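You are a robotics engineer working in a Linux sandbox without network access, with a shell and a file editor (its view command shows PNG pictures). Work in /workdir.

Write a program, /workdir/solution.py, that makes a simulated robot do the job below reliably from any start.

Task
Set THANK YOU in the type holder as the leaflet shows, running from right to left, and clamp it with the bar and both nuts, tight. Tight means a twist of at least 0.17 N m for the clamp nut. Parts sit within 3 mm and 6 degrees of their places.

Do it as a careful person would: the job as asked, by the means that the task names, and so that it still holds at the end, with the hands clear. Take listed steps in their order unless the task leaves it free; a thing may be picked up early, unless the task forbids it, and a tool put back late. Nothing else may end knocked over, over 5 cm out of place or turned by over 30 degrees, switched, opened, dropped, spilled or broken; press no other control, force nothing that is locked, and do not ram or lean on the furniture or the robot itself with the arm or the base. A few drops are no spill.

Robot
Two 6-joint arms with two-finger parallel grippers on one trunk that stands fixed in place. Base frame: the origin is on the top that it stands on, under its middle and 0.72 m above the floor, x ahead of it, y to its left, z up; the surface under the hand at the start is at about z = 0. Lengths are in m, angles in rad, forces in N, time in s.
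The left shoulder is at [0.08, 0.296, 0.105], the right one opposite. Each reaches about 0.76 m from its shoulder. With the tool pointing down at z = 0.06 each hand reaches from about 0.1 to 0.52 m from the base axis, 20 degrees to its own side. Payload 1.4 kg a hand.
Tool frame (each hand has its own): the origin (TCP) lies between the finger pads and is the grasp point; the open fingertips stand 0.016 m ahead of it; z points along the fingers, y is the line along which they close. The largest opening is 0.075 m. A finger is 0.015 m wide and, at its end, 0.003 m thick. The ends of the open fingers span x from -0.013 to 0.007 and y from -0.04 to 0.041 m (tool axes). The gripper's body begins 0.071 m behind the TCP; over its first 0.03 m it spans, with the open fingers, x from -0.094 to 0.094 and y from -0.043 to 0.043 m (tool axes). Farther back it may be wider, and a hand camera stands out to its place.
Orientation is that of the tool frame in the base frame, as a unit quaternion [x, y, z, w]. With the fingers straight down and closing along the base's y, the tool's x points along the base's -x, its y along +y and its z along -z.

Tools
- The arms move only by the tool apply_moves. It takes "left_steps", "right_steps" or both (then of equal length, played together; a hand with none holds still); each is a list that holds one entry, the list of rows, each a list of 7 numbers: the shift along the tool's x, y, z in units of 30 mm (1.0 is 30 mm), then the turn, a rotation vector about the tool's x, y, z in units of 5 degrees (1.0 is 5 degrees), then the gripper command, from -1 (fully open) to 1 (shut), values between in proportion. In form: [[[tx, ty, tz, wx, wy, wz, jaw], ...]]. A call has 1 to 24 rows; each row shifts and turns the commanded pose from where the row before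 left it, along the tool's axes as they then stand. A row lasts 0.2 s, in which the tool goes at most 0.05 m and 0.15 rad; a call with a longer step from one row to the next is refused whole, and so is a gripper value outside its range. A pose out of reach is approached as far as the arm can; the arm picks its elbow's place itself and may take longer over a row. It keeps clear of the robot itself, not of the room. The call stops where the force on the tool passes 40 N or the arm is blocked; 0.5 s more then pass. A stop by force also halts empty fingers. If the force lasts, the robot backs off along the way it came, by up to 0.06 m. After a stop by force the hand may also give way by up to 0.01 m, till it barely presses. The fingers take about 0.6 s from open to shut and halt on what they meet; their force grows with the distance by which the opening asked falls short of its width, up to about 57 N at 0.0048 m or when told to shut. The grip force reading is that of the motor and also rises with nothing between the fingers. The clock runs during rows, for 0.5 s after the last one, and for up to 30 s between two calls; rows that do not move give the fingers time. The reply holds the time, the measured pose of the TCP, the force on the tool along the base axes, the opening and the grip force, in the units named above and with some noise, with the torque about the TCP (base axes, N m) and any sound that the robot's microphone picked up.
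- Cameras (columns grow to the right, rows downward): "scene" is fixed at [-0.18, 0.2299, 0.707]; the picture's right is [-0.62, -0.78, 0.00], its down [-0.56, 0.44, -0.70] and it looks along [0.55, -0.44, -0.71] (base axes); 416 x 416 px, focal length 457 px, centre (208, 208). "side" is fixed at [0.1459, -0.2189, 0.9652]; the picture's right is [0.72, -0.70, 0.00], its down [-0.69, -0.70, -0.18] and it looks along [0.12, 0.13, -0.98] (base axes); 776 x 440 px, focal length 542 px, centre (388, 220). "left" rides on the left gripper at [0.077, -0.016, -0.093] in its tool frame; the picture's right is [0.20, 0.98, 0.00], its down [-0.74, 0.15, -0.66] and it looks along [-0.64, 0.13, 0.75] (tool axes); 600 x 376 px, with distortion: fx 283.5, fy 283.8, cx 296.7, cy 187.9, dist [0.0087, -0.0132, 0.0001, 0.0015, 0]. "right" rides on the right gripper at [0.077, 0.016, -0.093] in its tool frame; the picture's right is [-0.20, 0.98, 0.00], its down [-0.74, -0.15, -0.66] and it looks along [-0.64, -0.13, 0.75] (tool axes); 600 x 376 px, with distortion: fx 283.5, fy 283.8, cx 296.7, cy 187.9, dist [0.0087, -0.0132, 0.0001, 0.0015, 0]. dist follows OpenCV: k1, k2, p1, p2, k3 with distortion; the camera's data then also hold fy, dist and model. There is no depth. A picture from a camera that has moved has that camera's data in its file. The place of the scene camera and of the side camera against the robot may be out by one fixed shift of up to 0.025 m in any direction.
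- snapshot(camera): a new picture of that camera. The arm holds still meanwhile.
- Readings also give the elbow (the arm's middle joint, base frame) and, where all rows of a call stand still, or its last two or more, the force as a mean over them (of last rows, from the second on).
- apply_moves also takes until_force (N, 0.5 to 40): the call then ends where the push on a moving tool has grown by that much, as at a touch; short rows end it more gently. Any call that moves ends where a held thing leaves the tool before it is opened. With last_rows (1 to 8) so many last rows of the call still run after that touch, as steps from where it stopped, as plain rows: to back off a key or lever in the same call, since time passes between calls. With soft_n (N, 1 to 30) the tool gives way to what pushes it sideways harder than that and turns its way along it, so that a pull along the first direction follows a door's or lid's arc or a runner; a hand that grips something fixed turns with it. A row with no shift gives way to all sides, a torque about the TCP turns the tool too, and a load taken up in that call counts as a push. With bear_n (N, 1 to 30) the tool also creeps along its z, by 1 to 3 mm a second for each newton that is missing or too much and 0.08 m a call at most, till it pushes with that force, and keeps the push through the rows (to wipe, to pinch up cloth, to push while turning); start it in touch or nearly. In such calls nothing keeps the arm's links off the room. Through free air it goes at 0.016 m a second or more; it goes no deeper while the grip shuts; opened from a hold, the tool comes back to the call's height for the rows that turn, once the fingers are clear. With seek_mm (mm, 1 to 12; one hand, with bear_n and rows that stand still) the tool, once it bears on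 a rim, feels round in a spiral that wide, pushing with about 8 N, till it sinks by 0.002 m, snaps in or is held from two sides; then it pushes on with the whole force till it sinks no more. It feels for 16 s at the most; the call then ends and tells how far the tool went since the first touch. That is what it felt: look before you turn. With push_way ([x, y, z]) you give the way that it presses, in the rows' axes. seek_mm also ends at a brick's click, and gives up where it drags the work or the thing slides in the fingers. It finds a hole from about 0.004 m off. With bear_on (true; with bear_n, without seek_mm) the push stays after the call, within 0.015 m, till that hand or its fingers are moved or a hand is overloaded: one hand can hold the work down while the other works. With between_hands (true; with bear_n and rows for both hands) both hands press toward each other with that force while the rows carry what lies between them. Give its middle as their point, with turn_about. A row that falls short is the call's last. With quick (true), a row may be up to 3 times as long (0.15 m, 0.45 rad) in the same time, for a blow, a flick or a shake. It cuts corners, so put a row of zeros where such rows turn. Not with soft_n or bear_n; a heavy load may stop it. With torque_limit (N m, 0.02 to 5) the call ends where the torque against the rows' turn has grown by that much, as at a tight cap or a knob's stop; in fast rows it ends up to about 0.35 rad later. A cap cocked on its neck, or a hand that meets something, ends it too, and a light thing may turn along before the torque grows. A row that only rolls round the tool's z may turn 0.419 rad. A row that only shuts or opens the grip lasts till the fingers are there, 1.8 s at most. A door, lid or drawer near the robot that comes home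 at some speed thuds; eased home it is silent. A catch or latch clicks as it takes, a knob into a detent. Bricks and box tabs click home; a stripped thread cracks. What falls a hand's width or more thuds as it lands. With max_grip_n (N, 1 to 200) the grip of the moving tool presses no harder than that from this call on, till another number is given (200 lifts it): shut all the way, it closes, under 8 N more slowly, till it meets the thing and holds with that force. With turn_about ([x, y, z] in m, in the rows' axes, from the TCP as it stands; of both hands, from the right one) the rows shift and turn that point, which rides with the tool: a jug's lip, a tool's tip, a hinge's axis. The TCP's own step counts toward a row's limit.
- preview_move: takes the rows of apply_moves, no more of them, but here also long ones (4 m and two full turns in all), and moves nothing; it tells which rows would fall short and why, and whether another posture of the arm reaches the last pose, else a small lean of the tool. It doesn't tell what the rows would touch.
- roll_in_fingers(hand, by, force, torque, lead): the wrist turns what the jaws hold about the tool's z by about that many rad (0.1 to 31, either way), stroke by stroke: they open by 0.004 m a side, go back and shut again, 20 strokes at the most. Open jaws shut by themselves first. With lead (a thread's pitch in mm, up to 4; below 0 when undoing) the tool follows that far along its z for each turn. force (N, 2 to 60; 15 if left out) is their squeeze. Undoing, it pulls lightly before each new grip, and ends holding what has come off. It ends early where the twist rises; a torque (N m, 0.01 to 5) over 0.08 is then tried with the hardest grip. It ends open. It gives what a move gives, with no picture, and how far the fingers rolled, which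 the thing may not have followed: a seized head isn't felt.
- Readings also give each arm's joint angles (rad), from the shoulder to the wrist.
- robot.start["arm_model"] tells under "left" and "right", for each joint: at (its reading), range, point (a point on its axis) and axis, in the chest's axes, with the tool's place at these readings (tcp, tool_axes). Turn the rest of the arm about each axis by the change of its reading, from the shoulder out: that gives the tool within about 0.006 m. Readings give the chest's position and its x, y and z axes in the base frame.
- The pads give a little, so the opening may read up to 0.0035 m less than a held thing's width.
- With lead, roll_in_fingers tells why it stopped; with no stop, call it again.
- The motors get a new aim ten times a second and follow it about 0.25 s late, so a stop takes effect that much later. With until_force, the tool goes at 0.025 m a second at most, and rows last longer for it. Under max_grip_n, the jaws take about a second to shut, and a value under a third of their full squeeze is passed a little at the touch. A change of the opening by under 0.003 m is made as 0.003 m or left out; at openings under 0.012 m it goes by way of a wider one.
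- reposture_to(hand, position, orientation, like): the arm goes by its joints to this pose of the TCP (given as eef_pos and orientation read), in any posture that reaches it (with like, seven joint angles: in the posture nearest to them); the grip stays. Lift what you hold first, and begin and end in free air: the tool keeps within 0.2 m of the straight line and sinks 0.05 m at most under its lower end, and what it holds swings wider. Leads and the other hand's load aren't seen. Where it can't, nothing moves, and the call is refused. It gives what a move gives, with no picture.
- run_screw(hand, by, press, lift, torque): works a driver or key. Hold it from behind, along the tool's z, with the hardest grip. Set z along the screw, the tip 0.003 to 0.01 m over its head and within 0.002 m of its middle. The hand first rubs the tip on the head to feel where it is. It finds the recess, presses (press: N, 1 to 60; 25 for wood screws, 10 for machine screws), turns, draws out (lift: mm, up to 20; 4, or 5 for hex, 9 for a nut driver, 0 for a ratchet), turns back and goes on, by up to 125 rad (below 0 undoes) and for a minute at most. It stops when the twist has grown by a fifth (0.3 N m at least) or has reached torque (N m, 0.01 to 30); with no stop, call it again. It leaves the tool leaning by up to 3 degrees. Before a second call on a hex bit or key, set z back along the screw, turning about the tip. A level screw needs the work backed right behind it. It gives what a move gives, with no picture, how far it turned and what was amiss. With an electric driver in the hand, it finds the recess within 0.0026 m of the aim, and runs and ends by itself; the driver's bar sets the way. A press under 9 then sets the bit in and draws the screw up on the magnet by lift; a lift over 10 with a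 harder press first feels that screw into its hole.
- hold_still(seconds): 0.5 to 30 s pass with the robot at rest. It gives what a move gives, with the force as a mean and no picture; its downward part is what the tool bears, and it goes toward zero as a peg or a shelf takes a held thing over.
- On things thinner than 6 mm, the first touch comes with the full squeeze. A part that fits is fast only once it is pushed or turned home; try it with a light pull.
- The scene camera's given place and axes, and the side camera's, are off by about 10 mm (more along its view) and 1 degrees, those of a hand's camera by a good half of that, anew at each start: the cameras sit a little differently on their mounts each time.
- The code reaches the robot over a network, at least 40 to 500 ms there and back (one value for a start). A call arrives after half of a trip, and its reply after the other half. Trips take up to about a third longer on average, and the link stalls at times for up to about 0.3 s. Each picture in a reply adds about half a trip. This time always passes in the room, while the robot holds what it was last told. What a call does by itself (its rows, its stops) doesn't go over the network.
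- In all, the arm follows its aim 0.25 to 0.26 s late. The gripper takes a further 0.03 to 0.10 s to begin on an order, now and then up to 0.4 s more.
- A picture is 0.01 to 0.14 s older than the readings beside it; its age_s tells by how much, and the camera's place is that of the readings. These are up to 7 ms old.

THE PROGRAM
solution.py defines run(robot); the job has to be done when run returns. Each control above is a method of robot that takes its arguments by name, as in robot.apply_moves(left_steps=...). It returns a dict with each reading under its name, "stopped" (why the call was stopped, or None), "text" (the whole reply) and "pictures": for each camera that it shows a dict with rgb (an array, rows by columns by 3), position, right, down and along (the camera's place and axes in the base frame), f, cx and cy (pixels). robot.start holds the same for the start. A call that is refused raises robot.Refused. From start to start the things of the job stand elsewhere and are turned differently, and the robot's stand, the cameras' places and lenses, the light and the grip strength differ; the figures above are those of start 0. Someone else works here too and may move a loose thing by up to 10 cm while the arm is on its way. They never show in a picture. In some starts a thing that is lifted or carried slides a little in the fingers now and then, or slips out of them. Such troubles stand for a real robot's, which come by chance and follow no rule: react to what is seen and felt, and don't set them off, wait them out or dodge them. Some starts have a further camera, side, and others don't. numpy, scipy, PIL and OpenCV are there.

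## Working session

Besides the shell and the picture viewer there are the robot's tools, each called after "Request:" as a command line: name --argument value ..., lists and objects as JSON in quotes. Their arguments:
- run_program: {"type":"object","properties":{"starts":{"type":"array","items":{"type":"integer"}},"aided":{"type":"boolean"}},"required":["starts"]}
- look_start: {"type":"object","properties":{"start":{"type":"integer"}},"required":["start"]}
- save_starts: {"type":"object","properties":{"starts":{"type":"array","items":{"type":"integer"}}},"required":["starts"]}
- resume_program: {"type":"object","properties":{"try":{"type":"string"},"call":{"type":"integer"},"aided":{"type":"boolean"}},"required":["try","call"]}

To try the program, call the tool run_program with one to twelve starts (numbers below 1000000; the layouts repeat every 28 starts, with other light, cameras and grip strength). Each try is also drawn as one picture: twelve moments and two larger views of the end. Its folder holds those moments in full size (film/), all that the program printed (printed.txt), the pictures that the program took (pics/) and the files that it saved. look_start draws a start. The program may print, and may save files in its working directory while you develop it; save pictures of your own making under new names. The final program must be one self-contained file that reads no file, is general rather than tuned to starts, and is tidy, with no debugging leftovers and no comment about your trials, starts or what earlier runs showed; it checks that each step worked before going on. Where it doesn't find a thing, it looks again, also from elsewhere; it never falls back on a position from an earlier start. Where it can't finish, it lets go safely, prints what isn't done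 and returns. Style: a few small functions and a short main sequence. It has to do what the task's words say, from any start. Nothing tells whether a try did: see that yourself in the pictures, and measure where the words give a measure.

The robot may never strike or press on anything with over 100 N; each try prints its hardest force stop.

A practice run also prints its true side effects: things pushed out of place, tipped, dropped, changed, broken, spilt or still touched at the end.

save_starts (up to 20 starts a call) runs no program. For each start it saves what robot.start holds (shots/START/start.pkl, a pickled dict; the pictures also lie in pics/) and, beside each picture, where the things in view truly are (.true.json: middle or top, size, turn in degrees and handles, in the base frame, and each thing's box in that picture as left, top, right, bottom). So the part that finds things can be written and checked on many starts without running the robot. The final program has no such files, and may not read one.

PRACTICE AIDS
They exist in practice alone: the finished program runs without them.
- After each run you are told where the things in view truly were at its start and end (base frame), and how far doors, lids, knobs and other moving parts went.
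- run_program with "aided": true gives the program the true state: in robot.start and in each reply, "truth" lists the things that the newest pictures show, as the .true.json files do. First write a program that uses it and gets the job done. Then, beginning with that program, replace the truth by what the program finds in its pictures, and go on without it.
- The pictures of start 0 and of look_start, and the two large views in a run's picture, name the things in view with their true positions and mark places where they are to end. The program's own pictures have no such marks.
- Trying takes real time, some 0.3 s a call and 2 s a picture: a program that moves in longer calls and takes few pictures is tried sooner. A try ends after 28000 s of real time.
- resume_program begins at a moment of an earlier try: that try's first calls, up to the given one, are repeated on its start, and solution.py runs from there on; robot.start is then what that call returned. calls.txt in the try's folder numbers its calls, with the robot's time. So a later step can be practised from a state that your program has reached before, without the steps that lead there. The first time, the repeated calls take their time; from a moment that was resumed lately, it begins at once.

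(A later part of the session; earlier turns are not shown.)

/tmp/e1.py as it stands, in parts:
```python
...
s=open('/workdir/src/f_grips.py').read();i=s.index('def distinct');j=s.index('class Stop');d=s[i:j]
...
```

Request:
run_program --starts '[216,217,218,219,220,221,222,223]'

```text
start 216: the program ran to its end; ended at 2144 s after 1030 calls; force stops 0; side effects: none; picture: runs/046_start216/film.png
truly, at the start (base frame, m): type holder middle [0.311, -0.113, 0.025], turned -45.0 degrees; blank spacer middle [0.14, -0.07, 0.014], turned -52.0 degrees; letter t type middle [0.51, -0.269, 0.02], turned -94.0 degrees; letter h type middle [0.203, 0.019, 0.02], turned -45.0 degrees; letter a type middle [0.401, -0.263, 0.02], turned -45.0 degrees; letter n type middle [0.439, -0.142, 0.02], turned 68.0 degrees; letter k type middle [0.168, 0.055, 0.02], turned -45.0 degrees; blank spacer middle [0.21, 0.097, 0.018], turned -45.0 degrees; letter y type middle [0.437, -0.299, 0.02], turned -45.0 degrees; letter o type middle [0.161, -0.023, 0.02], turned -45.0 degrees; letter u type middle [0.246, 0.062, 0.02], turned -45.0 degrees; blank spacer middle [0.566, -0.176, 0.018], turned 135.0 degrees; clamp bar middle [0.449, -0.016, 0.018], turned -60.0 degrees; clamp nut middle [0.279, 0.112, 0.012], turned -45.0 degrees; clamp nut middle [0.52, -0.122, 0.012], turned 19.0 degrees; foil type project board middle [0.343, -0.081, 0.009], turned -45.0 degrees
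truly, at the end (base frame, m): type holder middle [0.311, -0.114, 0.025], turned -45.0 degrees; blank spacer middle [0.358, -0.164, 0.03], turned -45.0 degrees; letter t type middle [0.35, -0.156, 0.032], turned -45.0 degrees; letter h type middle [0.34, -0.146, 0.032], turned -45.0 degrees; letter a type middle [0.329, -0.136, 0.032], turned -45.0 degrees; letter n type middle [0.319, -0.125, 0.032], turned -45.0 degrees; letter k type middle [0.308, -0.114, 0.032], turned -45.0 degrees; blank spacer middle [0.261, -0.068, 0.03], turned -45.0 degrees; letter y type middle [0.291, -0.098, 0.032], turned -45.0 degrees; letter o type middle [0.281, -0.087, 0.032], turned -45.0 degrees; letter u type middle [0.27, -0.076, 0.032], turned -45.0 degrees; blank spacer middle [0.3, -0.106, 0.03], turned -45.0 degrees; clamp bar middle [0.296, -0.129, 0.036], turned 135.0 degrees; clamp nut middle [0.369, -0.203, 0.038], turned 100.0 degrees; clamp nut middle [0.222, -0.056, 0.038], turned 40.0 degrees; foil type project board middle [0.343, -0.082, 0.009], turned -45.0 degrees
lay_bar: the bar is askew in the hand
THANK YOU is set and clamped.

start 217: the program ran to its end; ended at 2951 s after 1526 calls; force stops 0; side effects: none; picture: runs/046_start217/film.png
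truly, at the start (base frame, m): type holder middle [0.311, -0.113, 0.025], turned -45.0 degrees; blank spacer middle [0.16, -0.099, 0.005], turned -161.0 degrees; letter t type middle [0.527, -0.246, 0.02], turned -106.0 degrees; letter h type middle [0.203, 0.019, 0.02], turned -45.0 degrees; letter a type middle [0.401, -0.263, 0.02], turned -45.0 degrees; letter n type middle [0.486, -0.179, 0.02], turned -45.0 degrees; letter k type middle [0.168, 0.055, 0.02], turned -45.0 degrees; blank spacer middle [0.21, 0.097, 0.018], turned -45.0 degrees; letter y type middle [0.437, -0.299, 0.02], turned -45.0 degrees; letter o type middle [0.161, -0.023, 0.02], turned -45.0 degrees; letter u type middle [0.246, 0.062, 0.02], turned -45.0 degrees; blank spacer middle [0.635, -0.185, 0.01], turned 58.0 degrees; clamp bar middle [0.396, -0.028, 0.024], turned -45.0 degrees; clamp nut middle [0.313, 0.149, 0.004], turned 90.0 degrees; clamp nut middle [0.576, -0.128, 0.009], turned 33.0 degrees; foil type project board middle [0.343, -0.081, 0.009], turned -45.0 degrees
truly, at the end (base frame, m): type holder middle [0.311, -0.114, 0.025], turned -45.0 degrees; blank spacer middle [0.3, -0.105, 0.03], turned -45.0 degrees; letter t type middle [0.35, -0.156, 0.032], turned -45.0 degrees; letter h type middle [0.34, -0.146, 0.032], turned -45.0 degrees; letter a type middle [0.33, -0.135, 0.032], turned -45.0 degrees; letter n type middle [0.319, -0.124, 0.032], turned -45.0 degrees; letter k type middle [0.309, -0.114, 0.032], turned -45.0 degrees; blank spacer middle [0.358, -0.164, 0.03], turned -45.0 degrees; letter y type middle [0.292, -0.097, 0.032], turned -45.0 degrees; letter o type middle [0.281, -0.087, 0.032], turned -45.0 degrees; letter u type middle [0.271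, -0.076, 0.032], turned -45.0 degrees; blank spacer middle [0.262, -0.067, 0.03], turned -45.0 degrees; clamp bar middle [0.296, -0.129, 0.036], turned -45.0 degrees; clamp nut middle [0.223, -0.055, 0.038], turned 138.0 degrees; clamp nut middle [0.369, -0.203, 0.038], turned -89.0 degrees; foil type project board middle [0.343, -0.082, 0.009], turned -45.0 degrees
seat_type: there is no way to a pose
seat_type: there is no way to a pose
seat_type: there is no way to a pose
seat_type: the spacer is not where it was
THANK YOU is set and clamped.

start 218: the program ran to its end; ended at 2608 s after 1072 calls; force stops 0; side effects: none; picture: runs/046_start218/film.png
truly, at the start (base frame, m): type holder middle [0.311, -0.113, 0.025], turned -45.0 degrees; blank spacer middle [0.095, -0.021, 0.015], turned -62.0 degrees; letter t type middle [0.479, -0.256, 0.02], turned -45.0 degrees; letter h type middle [0.208, -0.013, 0.02], turned 127.0 degrees; letter a type middle [0.401, -0.263, 0.02], turned -45.0 degrees; letter n type middle [0.463, -0.218, 0.02], turned -131.0 degrees; letter k type middle [0.168, 0.055, 0.02], turned -45.0 degrees; blank spacer middle [0.21, 0.097, 0.018], turned -45.0 degrees; letter y type middle [0.437, -0.328, 0.02], turned 171.0 degrees; letter o type middle [0.161, -0.023, 0.02], turned -45.0 degrees; letter u type middle [0.246, 0.062, 0.02], turned -45.0 degrees; blank spacer middle [0.509, -0.281, 0.018], turned -153.0 degrees; clamp bar middle [0.404, 0.002, 0.02], turned -57.0 degrees; clamp nut middle [0.279, 0.112, 0.012], turned -45.0 degrees; clamp nut middle [0.592, -0.133, 0.004], turned 134.0 degrees; foil type project board middle [0.343, -0.081, 0.009], turned -45.0 degrees
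truly, at the end (base frame, m): type holder middle [0.311, -0.114, 0.025], turned -45.0 degrees; blank spacer middle [0.358, -0.164, 0.03], turned -45.0 degrees; letter t type middle [0.35, -0.156, 0.032], turned -45.0 degrees; letter h type middle [0.34, -0.146, 0.032], turned -45.0 degrees; letter a type middle [0.329, -0.135, 0.032], turned -45.0 degrees; letter n type middle [0.319, -0.124, 0.032], turned -45.0 degrees; letter k type middle [0.308, -0.114, 0.032], turned -45.0 degrees; blank spacer middle [0.3, -0.106, 0.03], turned -45.0 degrees; letter y type middle [0.291, -0.097, 0.032], turned -45.0 degrees; letter o type middle [0.281, -0.087, 0.032], turned -45.0 degrees; letter u type middle [0.27, -0.076, 0.032], turned -45.0 degrees; blank spacer middle [0.262, -0.067, 0.03], turned -45.0 degrees; clamp bar middle [0.295, -0.129, 0.036], turned 135.0 degrees; clamp nut middle [0.222, -0.055, 0.038], turned 128.0 degrees; clamp nut middle [0.369, -0.203, 0.038], turned -82.0 degrees; foil type project board middle [0.343, -0.082, 0.009], turned -45.0 degrees
THANK YOU is set and clamped.

start 219: the program ran to its end; ended at 3597 s after 1364 calls; force stops 0; side effects: none; picture: runs/046_start219/film.png
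truly, at the start (base frame, m): type holder middle [0.311, -0.113, 0.025], turned -45.0 degrees; blank spacer middle [0.147, -0.078, 0.014], turned 161.0 degrees; letter t type middle [0.479, -0.256, 0.02], turned -45.0 degrees; letter h type middle [0.203, 0.019, 0.02], turned -45.0 degrees; letter a type middle [0.408, -0.235, 0.02], turned -148.0 degrees; letter n type middle [0.48, -0.206, 0.02], turned 173.0 degrees; letter k type middle [0.168, 0.055, 0.02], turned -45.0 degrees; blank spacer middle [0.21, 0.097, 0.018], turned -45.0 degrees; letter y type middle [0.43, -0.311, 0.02], turned -160.0 degrees; letter o type middle [0.161, -0.023, 0.02], turned -45.0 degrees; letter u type middle [0.283, 0.029, 0.02], turned 46.0 degrees; blank spacer middle [0.504, -0.274, 0.018], turned -46.0 degrees; clamp bar middle [0.396, -0.028, 0.024], turned -45.0 degrees; clamp nut middle [0.305, 0.161, 0.004], turned 132.0 degrees; clamp nut middle [0.564, -0.099, 0.004], turned -103.0 degrees; foil type project board middle [0.343, -0.081, 0.009], turned -45.0 degrees
truly, at the end (base frame, m): type holder middle [0.311, -0.114, 0.025], turned -45.0 degrees; blank spacer middle [0.358, -0.164, 0.03], turned -45.0 degrees; letter t type middle [0.35, -0.156, 0.032], turned -45.0 degrees; letter h type middle [0.34, -0.146, 0.032], turned -45.0 degrees; letter a type middle [0.329, -0.136, 0.032], turned -45.0 degrees; letter n type middle [0.319, -0.125, 0.032], turned -45.0 degrees; letter k type middle [0.308, -0.114, 0.032], turned -45.0 degrees; blank spacer middle [0.3, -0.106, 0.03], turned -45.0 degrees; letter y type middle [0.292, -0.097, 0.032], turned -45.0 degrees; letter o type middle [0.281, -0.087, 0.032], turned -45.0 degrees; letter u type middle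 [0.271, -0.076, 0.032], turned -45.0 degrees; blank spacer middle [0.262, -0.067, 0.03], turned -45.0 degrees; clamp bar middle [0.295, -0.129, 0.036], turned -45.0 degrees; clamp nut middle [0.223, -0.055, 0.038], turned 114.0 degrees; clamp nut middle [0.369, -0.203, 0.038], turned -111.0 degrees; foil type project board middle [0.343, -0.082, 0.009], turned -45.0 degrees
seat_type: stopped in row 1 (right hand): the held thing left the tool; the commanded pose is now the measured one
clamp: stopped in row 8 (right hand): the held thing left the tool; the commanded pose is now the measured one
clamp: the nut is not on its stud
clamp: the nut is not on its stud
THANK YOU is set and clamped.

start 220: the program ran to its end; ended at 2405 s after 1122 calls; force stops 0; side effects: none; picture: runs/046_start220/film.png
truly, at the start (base frame, m): type holder middle [0.311, -0.113, 0.025], turned -45.0 degrees; blank spacer middle [0.139, -0.11, 0.01], turned 143.0 degrees; letter t type middle [0.479, -0.256, 0.02], turned -45.0 degrees; letter h type middle [0.203, 0.019, 0.02], turned -45.0 degrees; letter a type middle [0.392, -0.248, 0.02], turned -20.0 degrees; letter n type middle [0.494, -0.213, 0.02], turned 6.0 degrees; letter k type middle [0.168, 0.055, 0.02], turned -45.0 degrees; blank spacer middle [0.21, 0.097, 0.018], turned -45.0 degrees; letter y type middle [0.474, -0.328, 0.02], turned 124.0 degrees; letter o type middle [0.161, -0.023, 0.02], turned -45.0 degrees; letter u type middle [0.263, 0.028, 0.02], turned -150.0 degrees; blank spacer middle [0.592, -0.204, 0.018], turned 149.0 degrees; clamp bar middle [0.396, -0.028, 0.024], turned -45.0 degrees; clamp nut middle [0.315, 0.149, 0.004], turned -122.0 degrees; clamp nut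 middle [0.488, -0.088, 0.012], turned 53.0 degrees; foil type project board middle [0.343, -0.081, 0.009], turned -45.0 degrees
truly, at the end (base frame, m): type holder middle [0.311, -0.114, 0.025], turned -45.0 degrees; blank spacer middle [0.358, -0.164, 0.03], turned -45.0 degrees; letter t type middle [0.35, -0.156, 0.032], turned -45.0 degrees; letter h type middle [0.341, -0.146, 0.032], turned -45.0 degrees; letter a type middle [0.33, -0.135, 0.032], turned -45.0 degrees; letter n type middle [0.319, -0.124, 0.032], turned -45.0 degrees; letter k type middle [0.309, -0.114, 0.032], turned -45.0 degrees; blank spacer middle [0.262, -0.067, 0.03], turned -45.0 degrees; letter y type middle [0.292, -0.097, 0.032], turned -45.0 degrees; letter o type middle [0.281, -0.087, 0.032], turned -45.0 degrees; letter u type middle [0.271, -0.076, 0.032], turned -45.0 degrees; blank spacer middle [0.3, -0.106, 0.03], turned -45.0 degrees; clamp bar middle [0.296, -0.129, 0.036], turned 135.0 degrees; clamp nut middle [0.223, -0.055, 0.038], turned -135.0 degrees; clamp nut middle [0.369, -0.203, 0.038], turned -134.0 degrees; foil type project board middle [0.343, -0.081, 0.009], turned -45.0 degrees
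seat_type: a pose is out of reach
THANK YOU is set and clamped.

start 221: the program ran to its end; ended at 2315 s after 1042 calls; force stops 0; side effects: none; picture: runs/046_start221/film.png
truly, at the start (base frame, m): type holder middle [0.311, -0.101, 0.025], turned -46.0 degrees; blank spacer middle [0.064, -0.159, 0.01], turned 68.0 degrees; letter t type middle [0.482, -0.33, 0.012], turned 20.0 degrees; letter h type middle [0.199, 0.022, 0.02], turned 36.0 degrees; letter a type middle [0.399, -0.253, 0.02], turned -46.0 degrees; letter n type middle [0.479, -0.191, 0.02], turned 176.0 degrees; letter k type middle [0.169, 0.068, 0.02], turned -46.0 degrees; blank spacer middle [0.212, 0.11, 0.018], turned -46.0 degrees; letter y type middle [0.434, -0.288, 0.02], turned -46.0 degrees; letter o type middle [0.165, -0.044, 0.02], turned -154.0 degrees; letter u type middle [0.293, 0.034, 0.02], turned 50.0 degrees; blank spacer middle [0.612, -0.208, 0.01], turned -23.0 degrees; clamp bar middle [0.397, -0.018, 0.024], turned -46.0 degrees; clamp nut middle [0.281, 0.124, 0.012], turned -46.0 degrees; clamp nut middle [0.527, -0.139, 0.012], turned 6.0 degrees; foil type project board middle [0.343, -0.07, 0.009], turned -46.0 degrees
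truly, at the end (base frame, m): type holder middle [0.311, -0.102, 0.025], turned -46.0 degrees; blank spacer middle [0.3, -0.094, 0.03], turned -46.0 degrees; letter t type middle [0.35, -0.145, 0.032], turned -46.0 degrees; letter h type middle [0.34, -0.135, 0.032], turned -46.0 degrees; letter a type middle [0.329, -0.124, 0.032], turned -46.0 degrees; letter n type middle [0.319, -0.113, 0.032], turned -46.0 degrees; letter k type middle [0.308, -0.102, 0.032], turned -46.0 degrees; blank spacer middle [0.262, -0.055, 0.03], turned -46.0 degrees; letter y type middle [0.292, -0.085, 0.032], turned -46.0 degrees; letter o type middle [0.281, -0.075, 0.032], turned -46.0 degrees; letter u type middle [0.271, -0.064, 0.032], turned -46.0 degrees; blank spacer middle [0.357, -0.153, 0.03], turned -46.0 degrees; clamp bar middle [0.295, -0.117, 0.036], turned -46.0 degrees; clamp nut middle [0.368, -0.192, 0.038], turned -56.0 degrees; clamp nut middle [0.223, -0.043, 0.038], turned 57.0 degrees; foil type project board middle [0.343, -0.07, 0.009], turned -46.0 degrees
THANK YOU is set and clamped.

start 222: the simulator could not run this start; take another

start 223: the program ran to its end; ended at 2733 s after 1288 calls; force stops 0; side effects: none; picture: runs/046_start223/film.png
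truly, at the start (base frame, m): type holder middle [0.276, -0.219, 0.025], turned -45.0 degrees; blank spacer middle [0.082, -0.16, 0.005], turned -147.0 degrees; letter t type middle [0.465, -0.361, 0.02], turned 87.0 degrees; letter h type middle [0.168, -0.087, 0.02], turned -45.0 degrees; letter a type middle [0.366, -0.369, 0.02], turned -45.0 degrees; letter n type middle [0.416, -0.289, 0.02], turned -140.0 degrees; letter k type middle [0.133, -0.051, 0.02], turned -45.0 degrees; blank spacer middle [0.175, -0.009, 0.018], turned -45.0 degrees; letter y type middle [0.401, -0.405, 0.02], turned -45.0 degrees; letter o type middle [0.126, -0.129, 0.02], turned -45.0 degrees; letter u type middle [0.236, -0.054, 0.02], turned -12.0 degrees; blank spacer middle [0.544, -0.323, 0.018], turned 110.0 degrees; clamp bar middle [0.424, -0.136, 0.014], turned -49.0 degrees; clamp nut middle [0.281, 0.021, 0.011], turned -36.0 degrees; clamp nut middle [0.489, -0.171, 0.004], turned 175.0 degrees; foil type project board middle [0.308, -0.187, 0.009], turned -45.0 degrees
truly, at the end (base frame, m): type holder middle [0.276, -0.22, 0.025], turned -45.0 degrees; blank spacer middle [0.323, -0.27, 0.03], turned -45.0 degrees; letter t type middle [0.315, -0.262, 0.032], turned -45.0 degrees; letter h type middle [0.305, -0.252, 0.032], turned -45.0 degrees; letter a type middle [0.294, -0.242, 0.032], turned -45.0 degrees; letter n type middle [0.283, -0.231, 0.032], turned -45.0 degrees; letter k type middle [0.273, -0.22, 0.032], turned -45.0 degrees; blank spacer middle [0.226, -0.173, 0.03], turned -45.0 degrees; letter y type middle [0.256, -0.203, 0.032], turned -45.0 degrees; letter o type middle [0.246, -0.193, 0.032], turned -45.0 degrees; letter u type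 middle [0.234, -0.182, 0.032], turned -45.0 degrees; blank spacer middle [0.265, -0.212, 0.03], turned -45.0 degrees; clamp bar middle [0.26, -0.235, 0.036], turned -45.0 degrees; clamp nut middle [0.187, -0.162, 0.038], turned -44.0 degrees; clamp nut middle [0.334, -0.309, 0.038], turned 164.0 degrees; foil type project board middle [0.308, -0.188, 0.009], turned -45.0 degrees
seat_type: stopped in row 12 (right hand): the held thing left the tool; the commanded pose is now the measured one
THANK YOU is set and clamped.
```

```bash
cd /workdir; ls runs/046_start219/film | tail -5; python3 - <<'E'
import glob,cv2,numpy as np
T=[]
for d in sorted(glob.glob('runs/04[56]_start*')):
    p=sorted(glob.glob(d+'/pics/*right*.png'),key=lambda s:int(s.split('/')[-1].split('_')[0]))
    if len(p)<10:continue
    im=cv2.resize(cv2.imread(p[-1]),(400,250),interpolation=cv2.INTER_AREA);cv2.putText(im,d[-3:],(2,16),0,.6,(0,0,255),2);T.append(im)
while len(T)%4:T.append(T[0]*0)
cv2.imwrite('tmp/a.png',np.vstack([np.hstack(T[i:i+4]) for i in range(0,len(T),4)]))
E
```

```text
07_1640s.png
08_2247s.png
09_2628s.png
10_3085s.png
11_3597s.png
```

View /workdir/tmp/a.png

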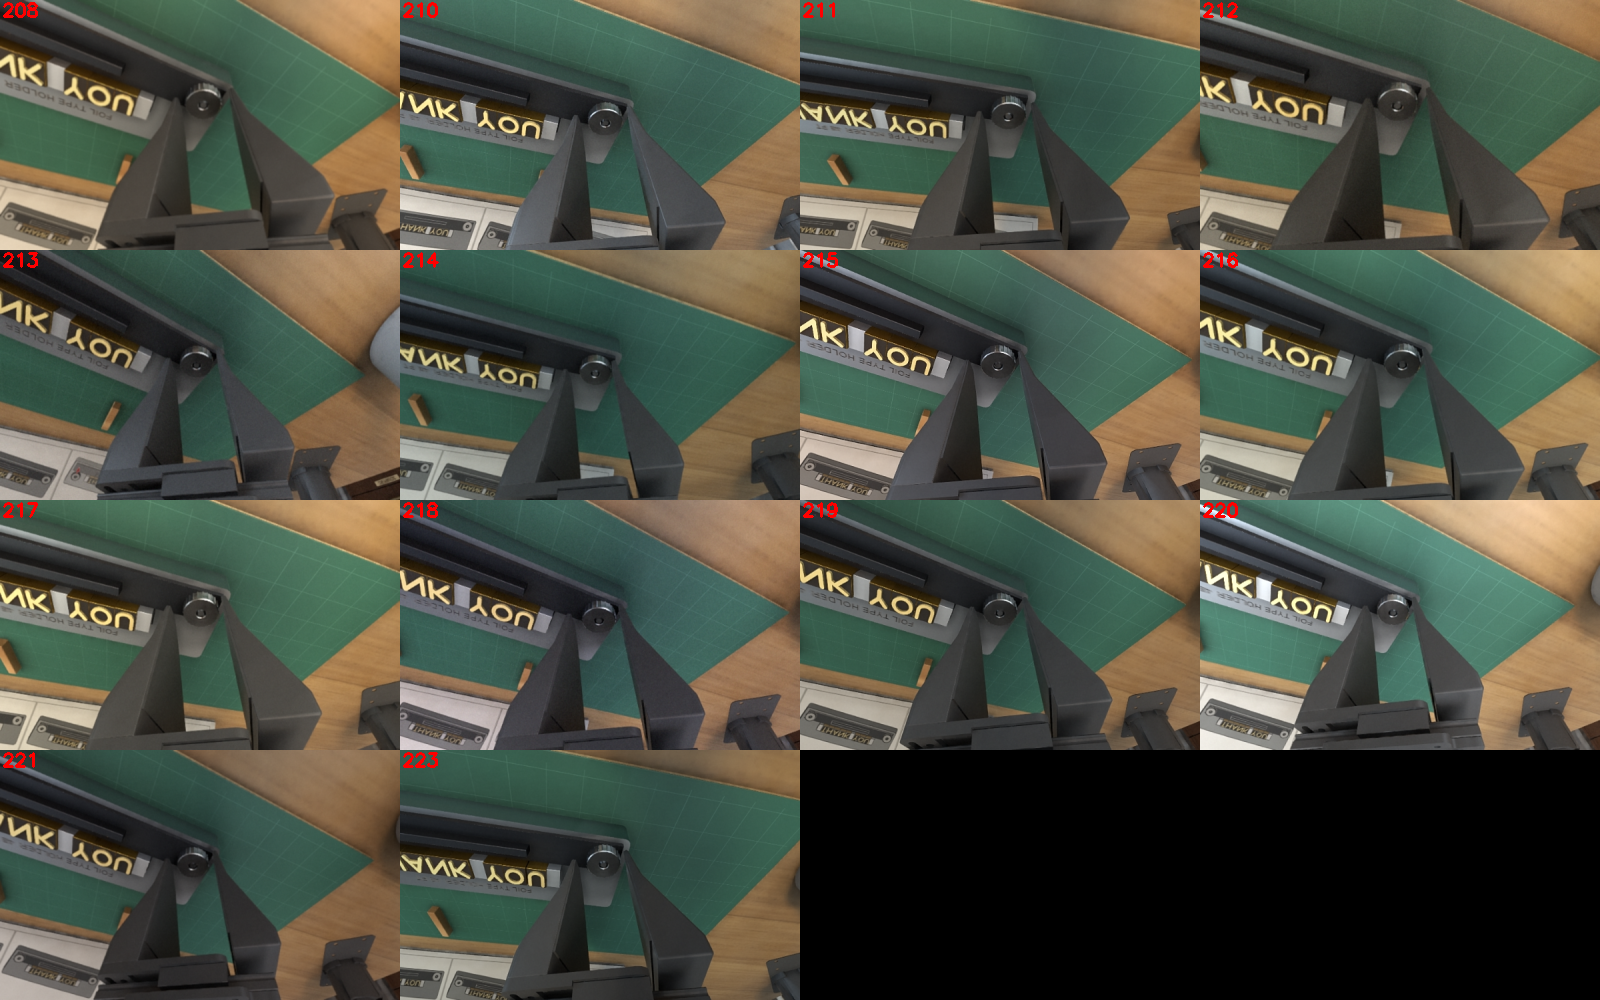

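Request:
run_program --starts '[224,225,226,227,228,229,230,231]'

```text
start 224: the program ran to its end; ended at 2702 s after 1153 calls; force stops 0; side effects: none; picture: runs/047_start224/film.png
truly, at the start (base frame, m): type holder middle [0.311, -0.113, 0.025], turned -45.0 degrees; blank spacer middle [0.129, -0.066, 0.01], turned 129.0 degrees; letter t type middle [0.514, -0.285, 0.02], turned 172.0 degrees; letter h type middle [0.203, 0.019, 0.02], turned -45.0 degrees; letter a type middle [0.401, -0.263, 0.02], turned -45.0 degrees; letter n type middle [0.448, -0.158, 0.02], turned 125.0 degrees; letter k type middle [0.168, 0.055, 0.02], turned -45.0 degrees; blank spacer middle [0.27, 0.184, 0.014], turned -31.0 degrees; letter y type middle [0.457, -0.342, 0.02], turned 84.0 degrees; letter o type middle [0.161, -0.023, 0.02], turned -45.0 degrees; letter u type middle [0.272, 0.033, 0.02], turned 112.0 degrees; blank spacer middle [0.499, -0.237, 0.018], turned 169.0 degrees; clamp bar middle [0.449, -0.06, 0.024], turned 143.0 degrees; clamp nut middle [0.279, 0.112, 0.012], turned -45.0 degrees; clamp nut middle [0.502, -0.117, 0.012], turned 48.0 degrees; foil type project board middle [0.343, -0.081, 0.009], turned -45.0 degrees
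truly, at the end (base frame, m): type holder middle [0.311, -0.113, 0.025], turned -45.0 degrees; blank spacer middle [0.299, -0.106, 0.03], turned -45.0 degrees; letter t type middle [0.349, -0.156, 0.032], turned -45.0 degrees; letter h type middle [0.34, -0.146, 0.032], turned -45.0 degrees; letter a type middle [0.329, -0.135, 0.032], turned -45.0 degrees; letter n type middle [0.318, -0.124, 0.032], turned -45.0 degrees; letter k type middle [0.308, -0.114, 0.032], turned -45.0 degrees; blank spacer middle [0.261, -0.067, 0.03], turned -45.0 degrees; letter y type middle [0.291, -0.097, 0.032], turned -45.0 degrees; letter o type middle [0.281, -0.087, 0.032], turned -45.0 degrees; letter u type middle [0.27, -0.076, 0.032], turned -45.0 degrees; blank spacer middle [0.358, -0.164, 0.03], turned -45.0 degrees; clamp bar middle [0.296, -0.129, 0.036], turned 135.0 degrees; clamp nut middle [0.369, -0.203, 0.038], turned -24.0 degrees; clamp nut middle [0.222, -0.055, 0.038], turned 102.0 degrees; foil type project board middle [0.343, -0.081, 0.009], turned -45.0 degrees
THANK YOU is set and clamped.

start 225: the program ran to its end; ended at 2490 s after 1124 calls; force stops 1, the hardest at 40 N; side effects: none; picture: runs/047_start225/film.png
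truly, at the start (base frame, m): type holder middle [0.311, -0.113, 0.025], turned -45.0 degrees; blank spacer middle [0.077, -0.079, 0.01], turned -131.0 degrees; letter t type middle [0.504, -0.268, 0.02], turned -111.0 degrees; letter h type middle [0.203, 0.019, 0.02], turned -45.0 degrees; letter a type middle [0.39, -0.251, 0.02], turned 118.0 degrees; letter n type middle [0.496, -0.186, 0.02], turned 0.0 degrees; letter k type middle [0.168, 0.055, 0.02], turned -45.0 degrees; blank spacer middle [0.268, 0.189, 0.013], turned -16.0 degrees; letter y type middle [0.437, -0.299, 0.02], turned -45.0 degrees; letter o type middle [0.161, -0.023, 0.02], turned -45.0 degrees; letter u type middle [0.259, 0.027, 0.02], turned 53.0 degrees; blank spacer middle [0.561, -0.242, 0.018], turned -42.0 degrees; clamp bar middle [0.396, -0.028, 0.024], turned -45.0 degrees; clamp nut middle [0.279, 0.112, 0.012], turned -45.0 degrees; clamp nut middle [0.484, -0.135, 0.012], turned -1.0 degrees; foil type project board middle [0.343, -0.081, 0.009], turned -45.0 degrees
truly, at the end (base frame, m): type holder middle [0.312, -0.114, 0.025], turned -45.0 degrees; blank spacer middle [0.262, -0.067, 0.03], turned -45.0 degrees; letter t type middle [0.35, -0.156, 0.032], turned -45.0 degrees; letter h type middle [0.34, -0.146, 0.032], turned -45.0 degrees; letter a type middle [0.33, -0.136, 0.032], turned -45.0 degrees; letter n type middle [0.319, -0.125, 0.032], turned -45.0 degrees; letter k type middle [0.309, -0.114, 0.032], turned -45.0 degrees; blank spacer middle [0.3, -0.106, 0.03], turned -45.0 degrees; letter y type middle [0.292, -0.097, 0.032], turned -45.0 degrees; letter o type middle [0.281, -0.087, 0.032], turned -45.0 degrees; letter u type middle [0.271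, -0.076, 0.032], turned -45.0 degrees; blank spacer middle [0.358, -0.165, 0.03], turned -45.0 degrees; clamp bar middle [0.296, -0.13, 0.036], turned -45.0 degrees; clamp nut middle [0.37, -0.203, 0.038], turned -110.0 degrees; clamp nut middle [0.223, -0.056, 0.038], turned 83.0 degrees; foil type project board middle [0.343, -0.082, 0.009], turned -45.0 degrees
THANK YOU is set and clamped.

start 226: the program ran to its end; ended at 2691 s after 1180 calls; force stops 0; side effects: none; picture: runs/047_start226/film.png
truly, at the start (base frame, m): type holder middle [0.29, -0.25, 0.025], turned -90.0 degrees; blank spacer middle [0.115, -0.095, 0.01], turned 32.0 degrees; letter t type middle [0.352, -0.529, 0.012], turned -93.0 degrees; letter h type middle [0.304, -0.09, 0.02], turned -4.0 degrees; letter a type middle [0.229, -0.405, 0.02], turned -81.0 degrees; letter n type middle [0.368, -0.42, 0.02], turned -90.0 degrees; letter k type middle [0.308, -0.03, 0.02], turned -90.0 degrees; blank spacer middle [0.368, -0.03, 0.018], turned -90.0 degrees; letter y type middle [0.254, -0.545, 0.007], turned -8.0 degrees; letter o type middle [0.251, -0.095, 0.02], turned 3.0 degrees; letter u type middle [0.372, -0.141, 0.02], turned -36.0 degrees; blank spacer middle [0.389, -0.532, 0.005], turned -102.0 degrees; clamp bar middle [0.41, -0.25, 0.024], turned -90.0 degrees; clamp nut middle [0.427, -0.1, 0.012], turned 117.0 degrees; clamp nut middle [0.434, -0.454, 0.012], turned -2.0 degrees; foil type project board middle [0.335, -0.25, 0.009], turned -90.0 degrees
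truly, at the end (base frame, m): type holder middle [0.29, -0.251, 0.025], turned -90.0 degrees; blank spacer middle [0.287, -0.237, 0.03], turned -90.0 degrees; letter t type middle [0.287, -0.308, 0.032], turned -90.0 degrees; letter h type middle [0.287, -0.294, 0.032], turned -90.0 degrees; letter a type middle [0.287, -0.279, 0.032], turned -90.0 degrees; letter n type middle [0.287, -0.264, 0.032], turned -90.0 degrees; letter k type middle [0.287, -0.249, 0.032], turned -90.0 degrees; blank spacer middle [0.287, -0.32, 0.03], turned -90.0 degrees; letter y type middle [0.287, -0.225, 0.032], turned -90.0 degrees; letter o type middle [0.287, -0.21, 0.032], turned -90.0 degrees; letter u type middle [0.287, -0.195, 0.032], turned -90.0 degrees; blank spacer middle [0.287, -0.183, 0.03], turned -91.0 degrees; clamp bar middle [0.267, -0.25, 0.036], turned -90.0 degrees; clamp nut middle [0.268, -0.147, 0.038], turned 170.0 degrees; clamp nut middle [0.267, -0.355, 0.038], turned -10.0 degrees; foil type project board middle [0.335, -0.25, 0.009], turned -90.0 degrees
THANK YOU is set and clamped.

start 227: the program ran to its end; ended at 2816 s after 1178 calls; force stops 0; side effects: none; picture: runs/047_start227/film.png
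truly, at the start (base frame, m): type holder middle [0.311, -0.113, 0.025], turned -45.0 degrees; blank spacer middle [0.139, -0.081, 0.005], turned 29.0 degrees; letter t type middle [0.567, -0.258, 0.015], turned 56.0 degrees; letter h type middle [0.195, 0.002, 0.02], turned 107.0 degrees; letter a type middle [0.4, -0.24, 0.02], turned -2.0 degrees; letter n type middle [0.47, -0.157, 0.02], turned 64.0 degrees; letter k type middle [0.168, 0.055, 0.02], turned -45.0 degrees; blank spacer middle [0.21, 0.097, 0.018], turned -45.0 degrees; letter y type middle [0.465, -0.375, 0.012], turned -148.0 degrees; letter o type middle [0.161, -0.023, 0.02], turned -45.0 degrees; letter u type middle [0.282, 0.028, 0.02], turned -50.0 degrees; blank spacer middle [0.563, -0.182, 0.018], turned 76.0 degrees; clamp bar middle [0.396, -0.028, 0.024], turned -45.0 degrees; clamp nut middle [0.332, 0.125, 0.004], turned 46.0 degrees; clamp nut middle [0.499, -0.08, 0.012], turned 159.0 degrees; foil type project board middle [0.343, -0.081, 0.009], turned -45.0 degrees
truly, at the end (base frame, m): type holder middle [0.311, -0.114, 0.025], turned -45.0 degrees; blank spacer middle [0.3, -0.106, 0.03], turned -45.0 degrees; letter t type middle [0.35, -0.156, 0.032], turned -45.0 degrees; letter h type middle [0.34, -0.146, 0.032], turned -45.0 degrees; letter a type middle [0.33, -0.135, 0.032], turned -45.0 degrees; letter n type middle [0.319, -0.124, 0.032], turned -45.0 degrees; letter k type middle [0.309, -0.114, 0.032], turned -45.0 degrees; blank spacer middle [0.358, -0.164, 0.03], turned -45.0 degrees; letter y type middle [0.292, -0.097, 0.032], turned -45.0 degrees; letter o type middle [0.281, -0.087, 0.032], turned -45.0 degrees; letter u type middle [0.271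, -0.076, 0.032], turned -45.0 degrees; blank spacer middle [0.262, -0.067, 0.03], turned -45.0 degrees; clamp bar middle [0.296, -0.129, 0.036], turned -45.0 degrees; clamp nut middle [0.223, -0.055, 0.038], turned 40.0 degrees; clamp nut middle [0.369, -0.203, 0.038], turned 155.0 degrees; foil type project board middle [0.343, -0.082, 0.009], turned -45.0 degrees
THANK YOU is set and clamped.

start 228: the program ran to its end; ended at 2775 s after 1306 calls; force stops 0; side effects: none; picture: runs/047_start228/film.png
truly, at the start (base frame, m): type holder middle [0.311, -0.113, 0.025], turned -45.0 degrees; blank spacer middle [0.062, -0.147, 0.01], turned 112.0 degrees; letter t type middle [0.503, -0.274, 0.02], turned -37.0 degrees; letter h type middle [0.203, 0.019, 0.02], turned -45.0 degrees; letter a type middle [0.401, -0.263, 0.02], turned -45.0 degrees; letter n type middle [0.465, -0.151, 0.02], turned -132.0 degrees; letter k type middle [0.168, 0.055, 0.02], turned -45.0 degrees; blank spacer middle [0.21, 0.097, 0.018], turned -45.0 degrees; letter y type middle [0.437, -0.299, 0.02], turned -45.0 degrees; letter o type middle [0.145, -0.041, 0.02], turned -47.0 degrees; letter u type middle [0.246, 0.062, 0.02], turned -45.0 degrees; blank spacer middle [0.592, -0.241, 0.005], turned 90.0 degrees; clamp bar middle [0.46, 0.019, 0.007], turned 133.0 degrees; clamp nut middle [0.279, 0.112, 0.012], turned -45.0 degrees; clamp nut middle [0.531, -0.194, 0.012], turned -29.0 degrees; foil type project board middle [0.343, -0.081, 0.009], turned -45.0 degrees
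truly, at the end (base frame, m): type holder middle [0.312, -0.114, 0.025], turned -45.0 degrees; blank spacer middle [0.3, -0.106, 0.03], turned -45.0 degrees; letter t type middle [0.35, -0.156, 0.032], turned -45.0 degrees; letter h type middle [0.341, -0.146, 0.032], turned -45.0 degrees; letter a type middle [0.33, -0.136, 0.032], turned -45.0 degrees; letter n type middle [0.319, -0.125, 0.032], turned -45.0 degrees; letter k type middle [0.309, -0.115, 0.032], turned -45.0 degrees; blank spacer middle [0.262, -0.068, 0.03], turned -45.0 degrees; letter y type middle [0.292, -0.097, 0.032], turned -45.0 degrees; letter o type middle [0.282, -0.087, 0.032], turned -45.0 degrees; letter u type middle [0.271, -0.076, 0.032], turned -45.0 degrees; blank spacer middle [0.358, -0.165, 0.03], turned -45.0 degrees; clamp bar middle [0.295, -0.13, 0.036], turned -45.0 degrees; clamp nut middle [0.223, -0.056, 0.038], turned -52.0 degrees; clamp nut middle [0.369, -0.203, 0.038], turned -37.0 degrees; foil type project board middle [0.343, -0.082, 0.009], turned -45.0 degrees
seat_type: there is no way to a pose
THANK YOU is set and clamped.

start 229: the program ran to its end; ended at 2708 s after 1215 calls; force stops 0; side effects: none; picture: runs/047_start229/film.png
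truly, at the start (base frame, m): type holder middle [0.311, -0.113, 0.025], turned -45.0 degrees; blank spacer middle [0.116, -0.121, 0.01], turned 152.0 degrees; letter t type middle [0.555, -0.271, 0.007], turned 135.0 degrees; letter h type middle [0.203, 0.019, 0.02], turned -45.0 degrees; letter a type middle [0.383, -0.269, 0.02], turned -44.0 degrees; letter n type middle [0.515, -0.149, 0.02], turned 127.0 degrees; letter k type middle [0.168, 0.055, 0.02], turned -45.0 degrees; blank spacer middle [0.244, 0.237, 0.01], turned 114.0 degrees; letter y type middle [0.414, -0.287, 0.02], turned 177.0 degrees; letter o type middle [0.185, -0.029, 0.02], turned 54.0 degrees; letter u type middle [0.267, 0.054, 0.02], turned -3.0 degrees; blank spacer middle [0.498, -0.268, 0.018], turned 12.0 degrees; clamp bar middle [0.417, -0.026, 0.023], turned -22.0 degrees; clamp nut middle [0.327, 0.134, 0.004], turned -108.0 degrees; clamp nut middle [0.53, -0.097, 0.012], turned 92.0 degrees; foil type project board middle [0.343, -0.081, 0.009], turned -45.0 degrees
truly, at the end (base frame, m): type holder middle [0.311, -0.114, 0.025], turned -45.0 degrees; blank spacer middle [0.358, -0.164, 0.03], turned -45.0 degrees; letter t type middle [0.35, -0.156, 0.032], turned -45.0 degrees; letter h type middle [0.34, -0.146, 0.032], turned -45.0 degrees; letter a type middle [0.33, -0.135, 0.032], turned -45.0 degrees; letter n type middle [0.319, -0.124, 0.032], turned -45.0 degrees; letter k type middle [0.308, -0.114, 0.032], turned -45.0 degrees; blank spacer middle [0.3, -0.106, 0.03], turned -45.0 degrees; letter y type middle [0.292, -0.097, 0.032], turned -45.0 degrees; letter o type middle [0.281, -0.087, 0.032], turned -45.0 degrees; letter u type middle [0.27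, -0.076, 0.032], turned -45.0 degrees; blank spacer middle [0.262, -0.067, 0.03], turned -45.0 degrees; clamp bar middle [0.295, -0.129, 0.036], turned -45.0 degrees; clamp nut middle [0.369, -0.203, 0.038], turned 64.0 degrees; clamp nut middle [0.222, -0.055, 0.038], turned 119.0 degrees; foil type project board middle [0.343, -0.082, 0.009], turned -45.0 degrees
THANK YOU is set and clamped.

start 230: the program ran to its end; ended at 2056 s after 967 calls; force stops 0; side effects: none; picture: runs/047_start230/film.png
truly, at the start (base frame, m): type holder middle [0.311, -0.184, 0.025], turned -45.0 degrees; blank spacer middle [0.113, -0.111, 0.01], turned 29.0 degrees; letter t type middle [0.478, -0.389, 0.02], turned -78.0 degrees; letter h type middle [0.21, -0.072, 0.02], turned 91.0 degrees; letter a type middle [0.401, -0.334, 0.02], turned -45.0 degrees; letter n type middle [0.465, -0.236, 0.02], turned 115.0 degrees; letter k type middle [0.168, -0.016, 0.02], turned -45.0 degrees; blank spacer middle [0.21, 0.027, 0.018], turned -45.0 degrees; letter y type middle [0.433, -0.399, 0.02], turned -33.0 degrees; letter o type middle [0.161, -0.094, 0.02], turned -45.0 degrees; letter u type middle [0.281, -0.062, 0.02], turned -21.0 degrees; blank spacer middle [0.546, -0.303, 0.018], turned 62.0 degrees; clamp bar middle [0.396, -0.099, 0.024], turned -45.0 degrees; clamp nut middle [0.279, 0.042, 0.012], turned -45.0 degrees; clamp nut middle [0.545, -0.18, 0.012], turned -161.0 degrees; foil type project board middle [0.343, -0.152, 0.009], turned -45.0 degrees
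truly, at the end (base frame, m): type holder middle [0.311, -0.184, 0.025], turned -45.0 degrees; blank spacer middle [0.358, -0.235, 0.03], turned -45.0 degrees; letter t type middle [0.35, -0.226, 0.032], turned -45.0 degrees; letter h type middle [0.34, -0.217, 0.032], turned -45.0 degrees; letter a type middle [0.33, -0.206, 0.032], turned -45.0 degrees; letter n type middle [0.318, -0.195, 0.032], turned -45.0 degrees; letter k type middle [0.308, -0.185, 0.032], turned -45.0 degrees; blank spacer middle [0.262, -0.138, 0.03], turned -45.0 degrees; letter y type middle [0.292, -0.168, 0.032], turned -45.0 degrees; letter o type middle [0.281, -0.157, 0.032], turned -45.0 degrees; letter u type middle [0.27, -0.147, 0.032], turned -45.0 degrees; blank spacer middle [0.3, -0.176, 0.03], turned -45.0 degrees; clamp bar middle [0.296, -0.2, 0.036], turned -45.0 degrees; clamp nut middle [0.369, -0.273, 0.038], turned -49.0 degrees; clamp nut middle [0.222, -0.126, 0.038], turned -112.0 degrees; foil type project board middle [0.343, -0.152, 0.009], turned -45.0 degrees
THANK YOU is set and clamped.

start 231: the program ran to its end; ended at 2429 s after 1049 calls; force stops 0; side effects: none; picture: runs/047_start231/film.png
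truly, at the start (base frame, m): type holder middle [0.311, -0.113, 0.025], turned -45.0 degrees; blank spacer middle [0.101, -0.121, 0.01], turned -80.0 degrees; letter t type middle [0.512, -0.29, 0.02], turned 174.0 degrees; letter h type middle [0.203, 0.019, 0.02], turned -45.0 degrees; letter a type middle [0.401, -0.263, 0.02], turned -45.0 degrees; letter n type middle [0.451, -0.151, 0.02], turned -25.0 degrees; letter k type middle [0.168, 0.055, 0.02], turned -45.0 degrees; blank spacer middle [0.21, 0.097, 0.018], turned -45.0 degrees; letter y type middle [0.461, -0.322, 0.02], turned 92.0 degrees; letter o type middle [0.161, -0.023, 0.02], turned -45.0 degrees; letter u type middle [0.265, 0.048, 0.02], turned 44.0 degrees; blank spacer middle [0.433, -0.214, 0.018], turned 15.0 degrees; clamp bar middle [0.396, -0.028, 0.024], turned -45.0 degrees; clamp nut middle [0.312, 0.148, 0.004], turned -36.0 degrees; clamp nut middle [0.503, -0.087, 0.012], turned -99.0 degrees; foil type project board middle [0.343, -0.081, 0.009], turned -45.0 degrees
truly, at the end (base frame, m): type holder middle [0.311, -0.114, 0.025], turned -45.0 degrees; blank spacer middle [0.3, -0.105, 0.03], turned -45.0 degrees; letter t type middle [0.35, -0.156, 0.032], turned -45.0 degrees; letter h type middle [0.34, -0.146, 0.032], turned -45.0 degrees; letter a type middle [0.33, -0.135, 0.032], turned -45.0 degrees; letter n type middle [0.319, -0.124, 0.032], turned -45.0 degrees; letter k type middle [0.309, -0.114, 0.032], turned -45.0 degrees; blank spacer middle [0.262, -0.067, 0.03], turned -45.0 degrees; letter y type middle [0.292, -0.097, 0.032], turned -45.0 degrees; letter o type middle [0.281, -0.087, 0.032], turned -45.0 degrees; letter u type middle [0.27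, -0.076, 0.032], turned -45.0 degrees; blank spacer middle [0.358, -0.164, 0.03], turned -45.0 degrees; clamp bar middle [0.296, -0.129, 0.036], turned -45.0 degrees; clamp nut middle [0.369, -0.203, 0.038], turned -52.0 degrees; clamp nut middle [0.223, -0.055, 0.038], turned -72.0 degrees; foil type project board middle [0.343, -0.081, 0.009], turned -45.0 degrees
THANK YOU is set and clamped.
```

```bash
cd /workdir; grep -vE '^[0-9]+ [0-9.]+ s (apply_moves|snapshot|preview_move|reposture_to)$' runs/047_start225/calls.txt | head; cat runs/047_start225/printed.txt; grep -h "force" runs/04[12]_start*/out.txt | head -5 | cut -c1-200; cmp solution.py runs/047_start225/solution.py && cmp solution.py runs/045_start208/solution.py && echo same
```

```text
THANK YOU is set and clamped.
[704] cut stopped in row 1 (right hand): the force on the tool passed its limit at 40 N (the readings are from after the stop); the commanded pose is now the measured one [0.56 0.49 1.54 1.04 1.54 1.3
[874] cut stopped in row 1 (right hand): the force on the tool passed its limit at 40 N (the readings are from after the stop); the commanded pose is now the measured one [0.87 0.46 1.56 1.26 1.8  0.3
same
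```

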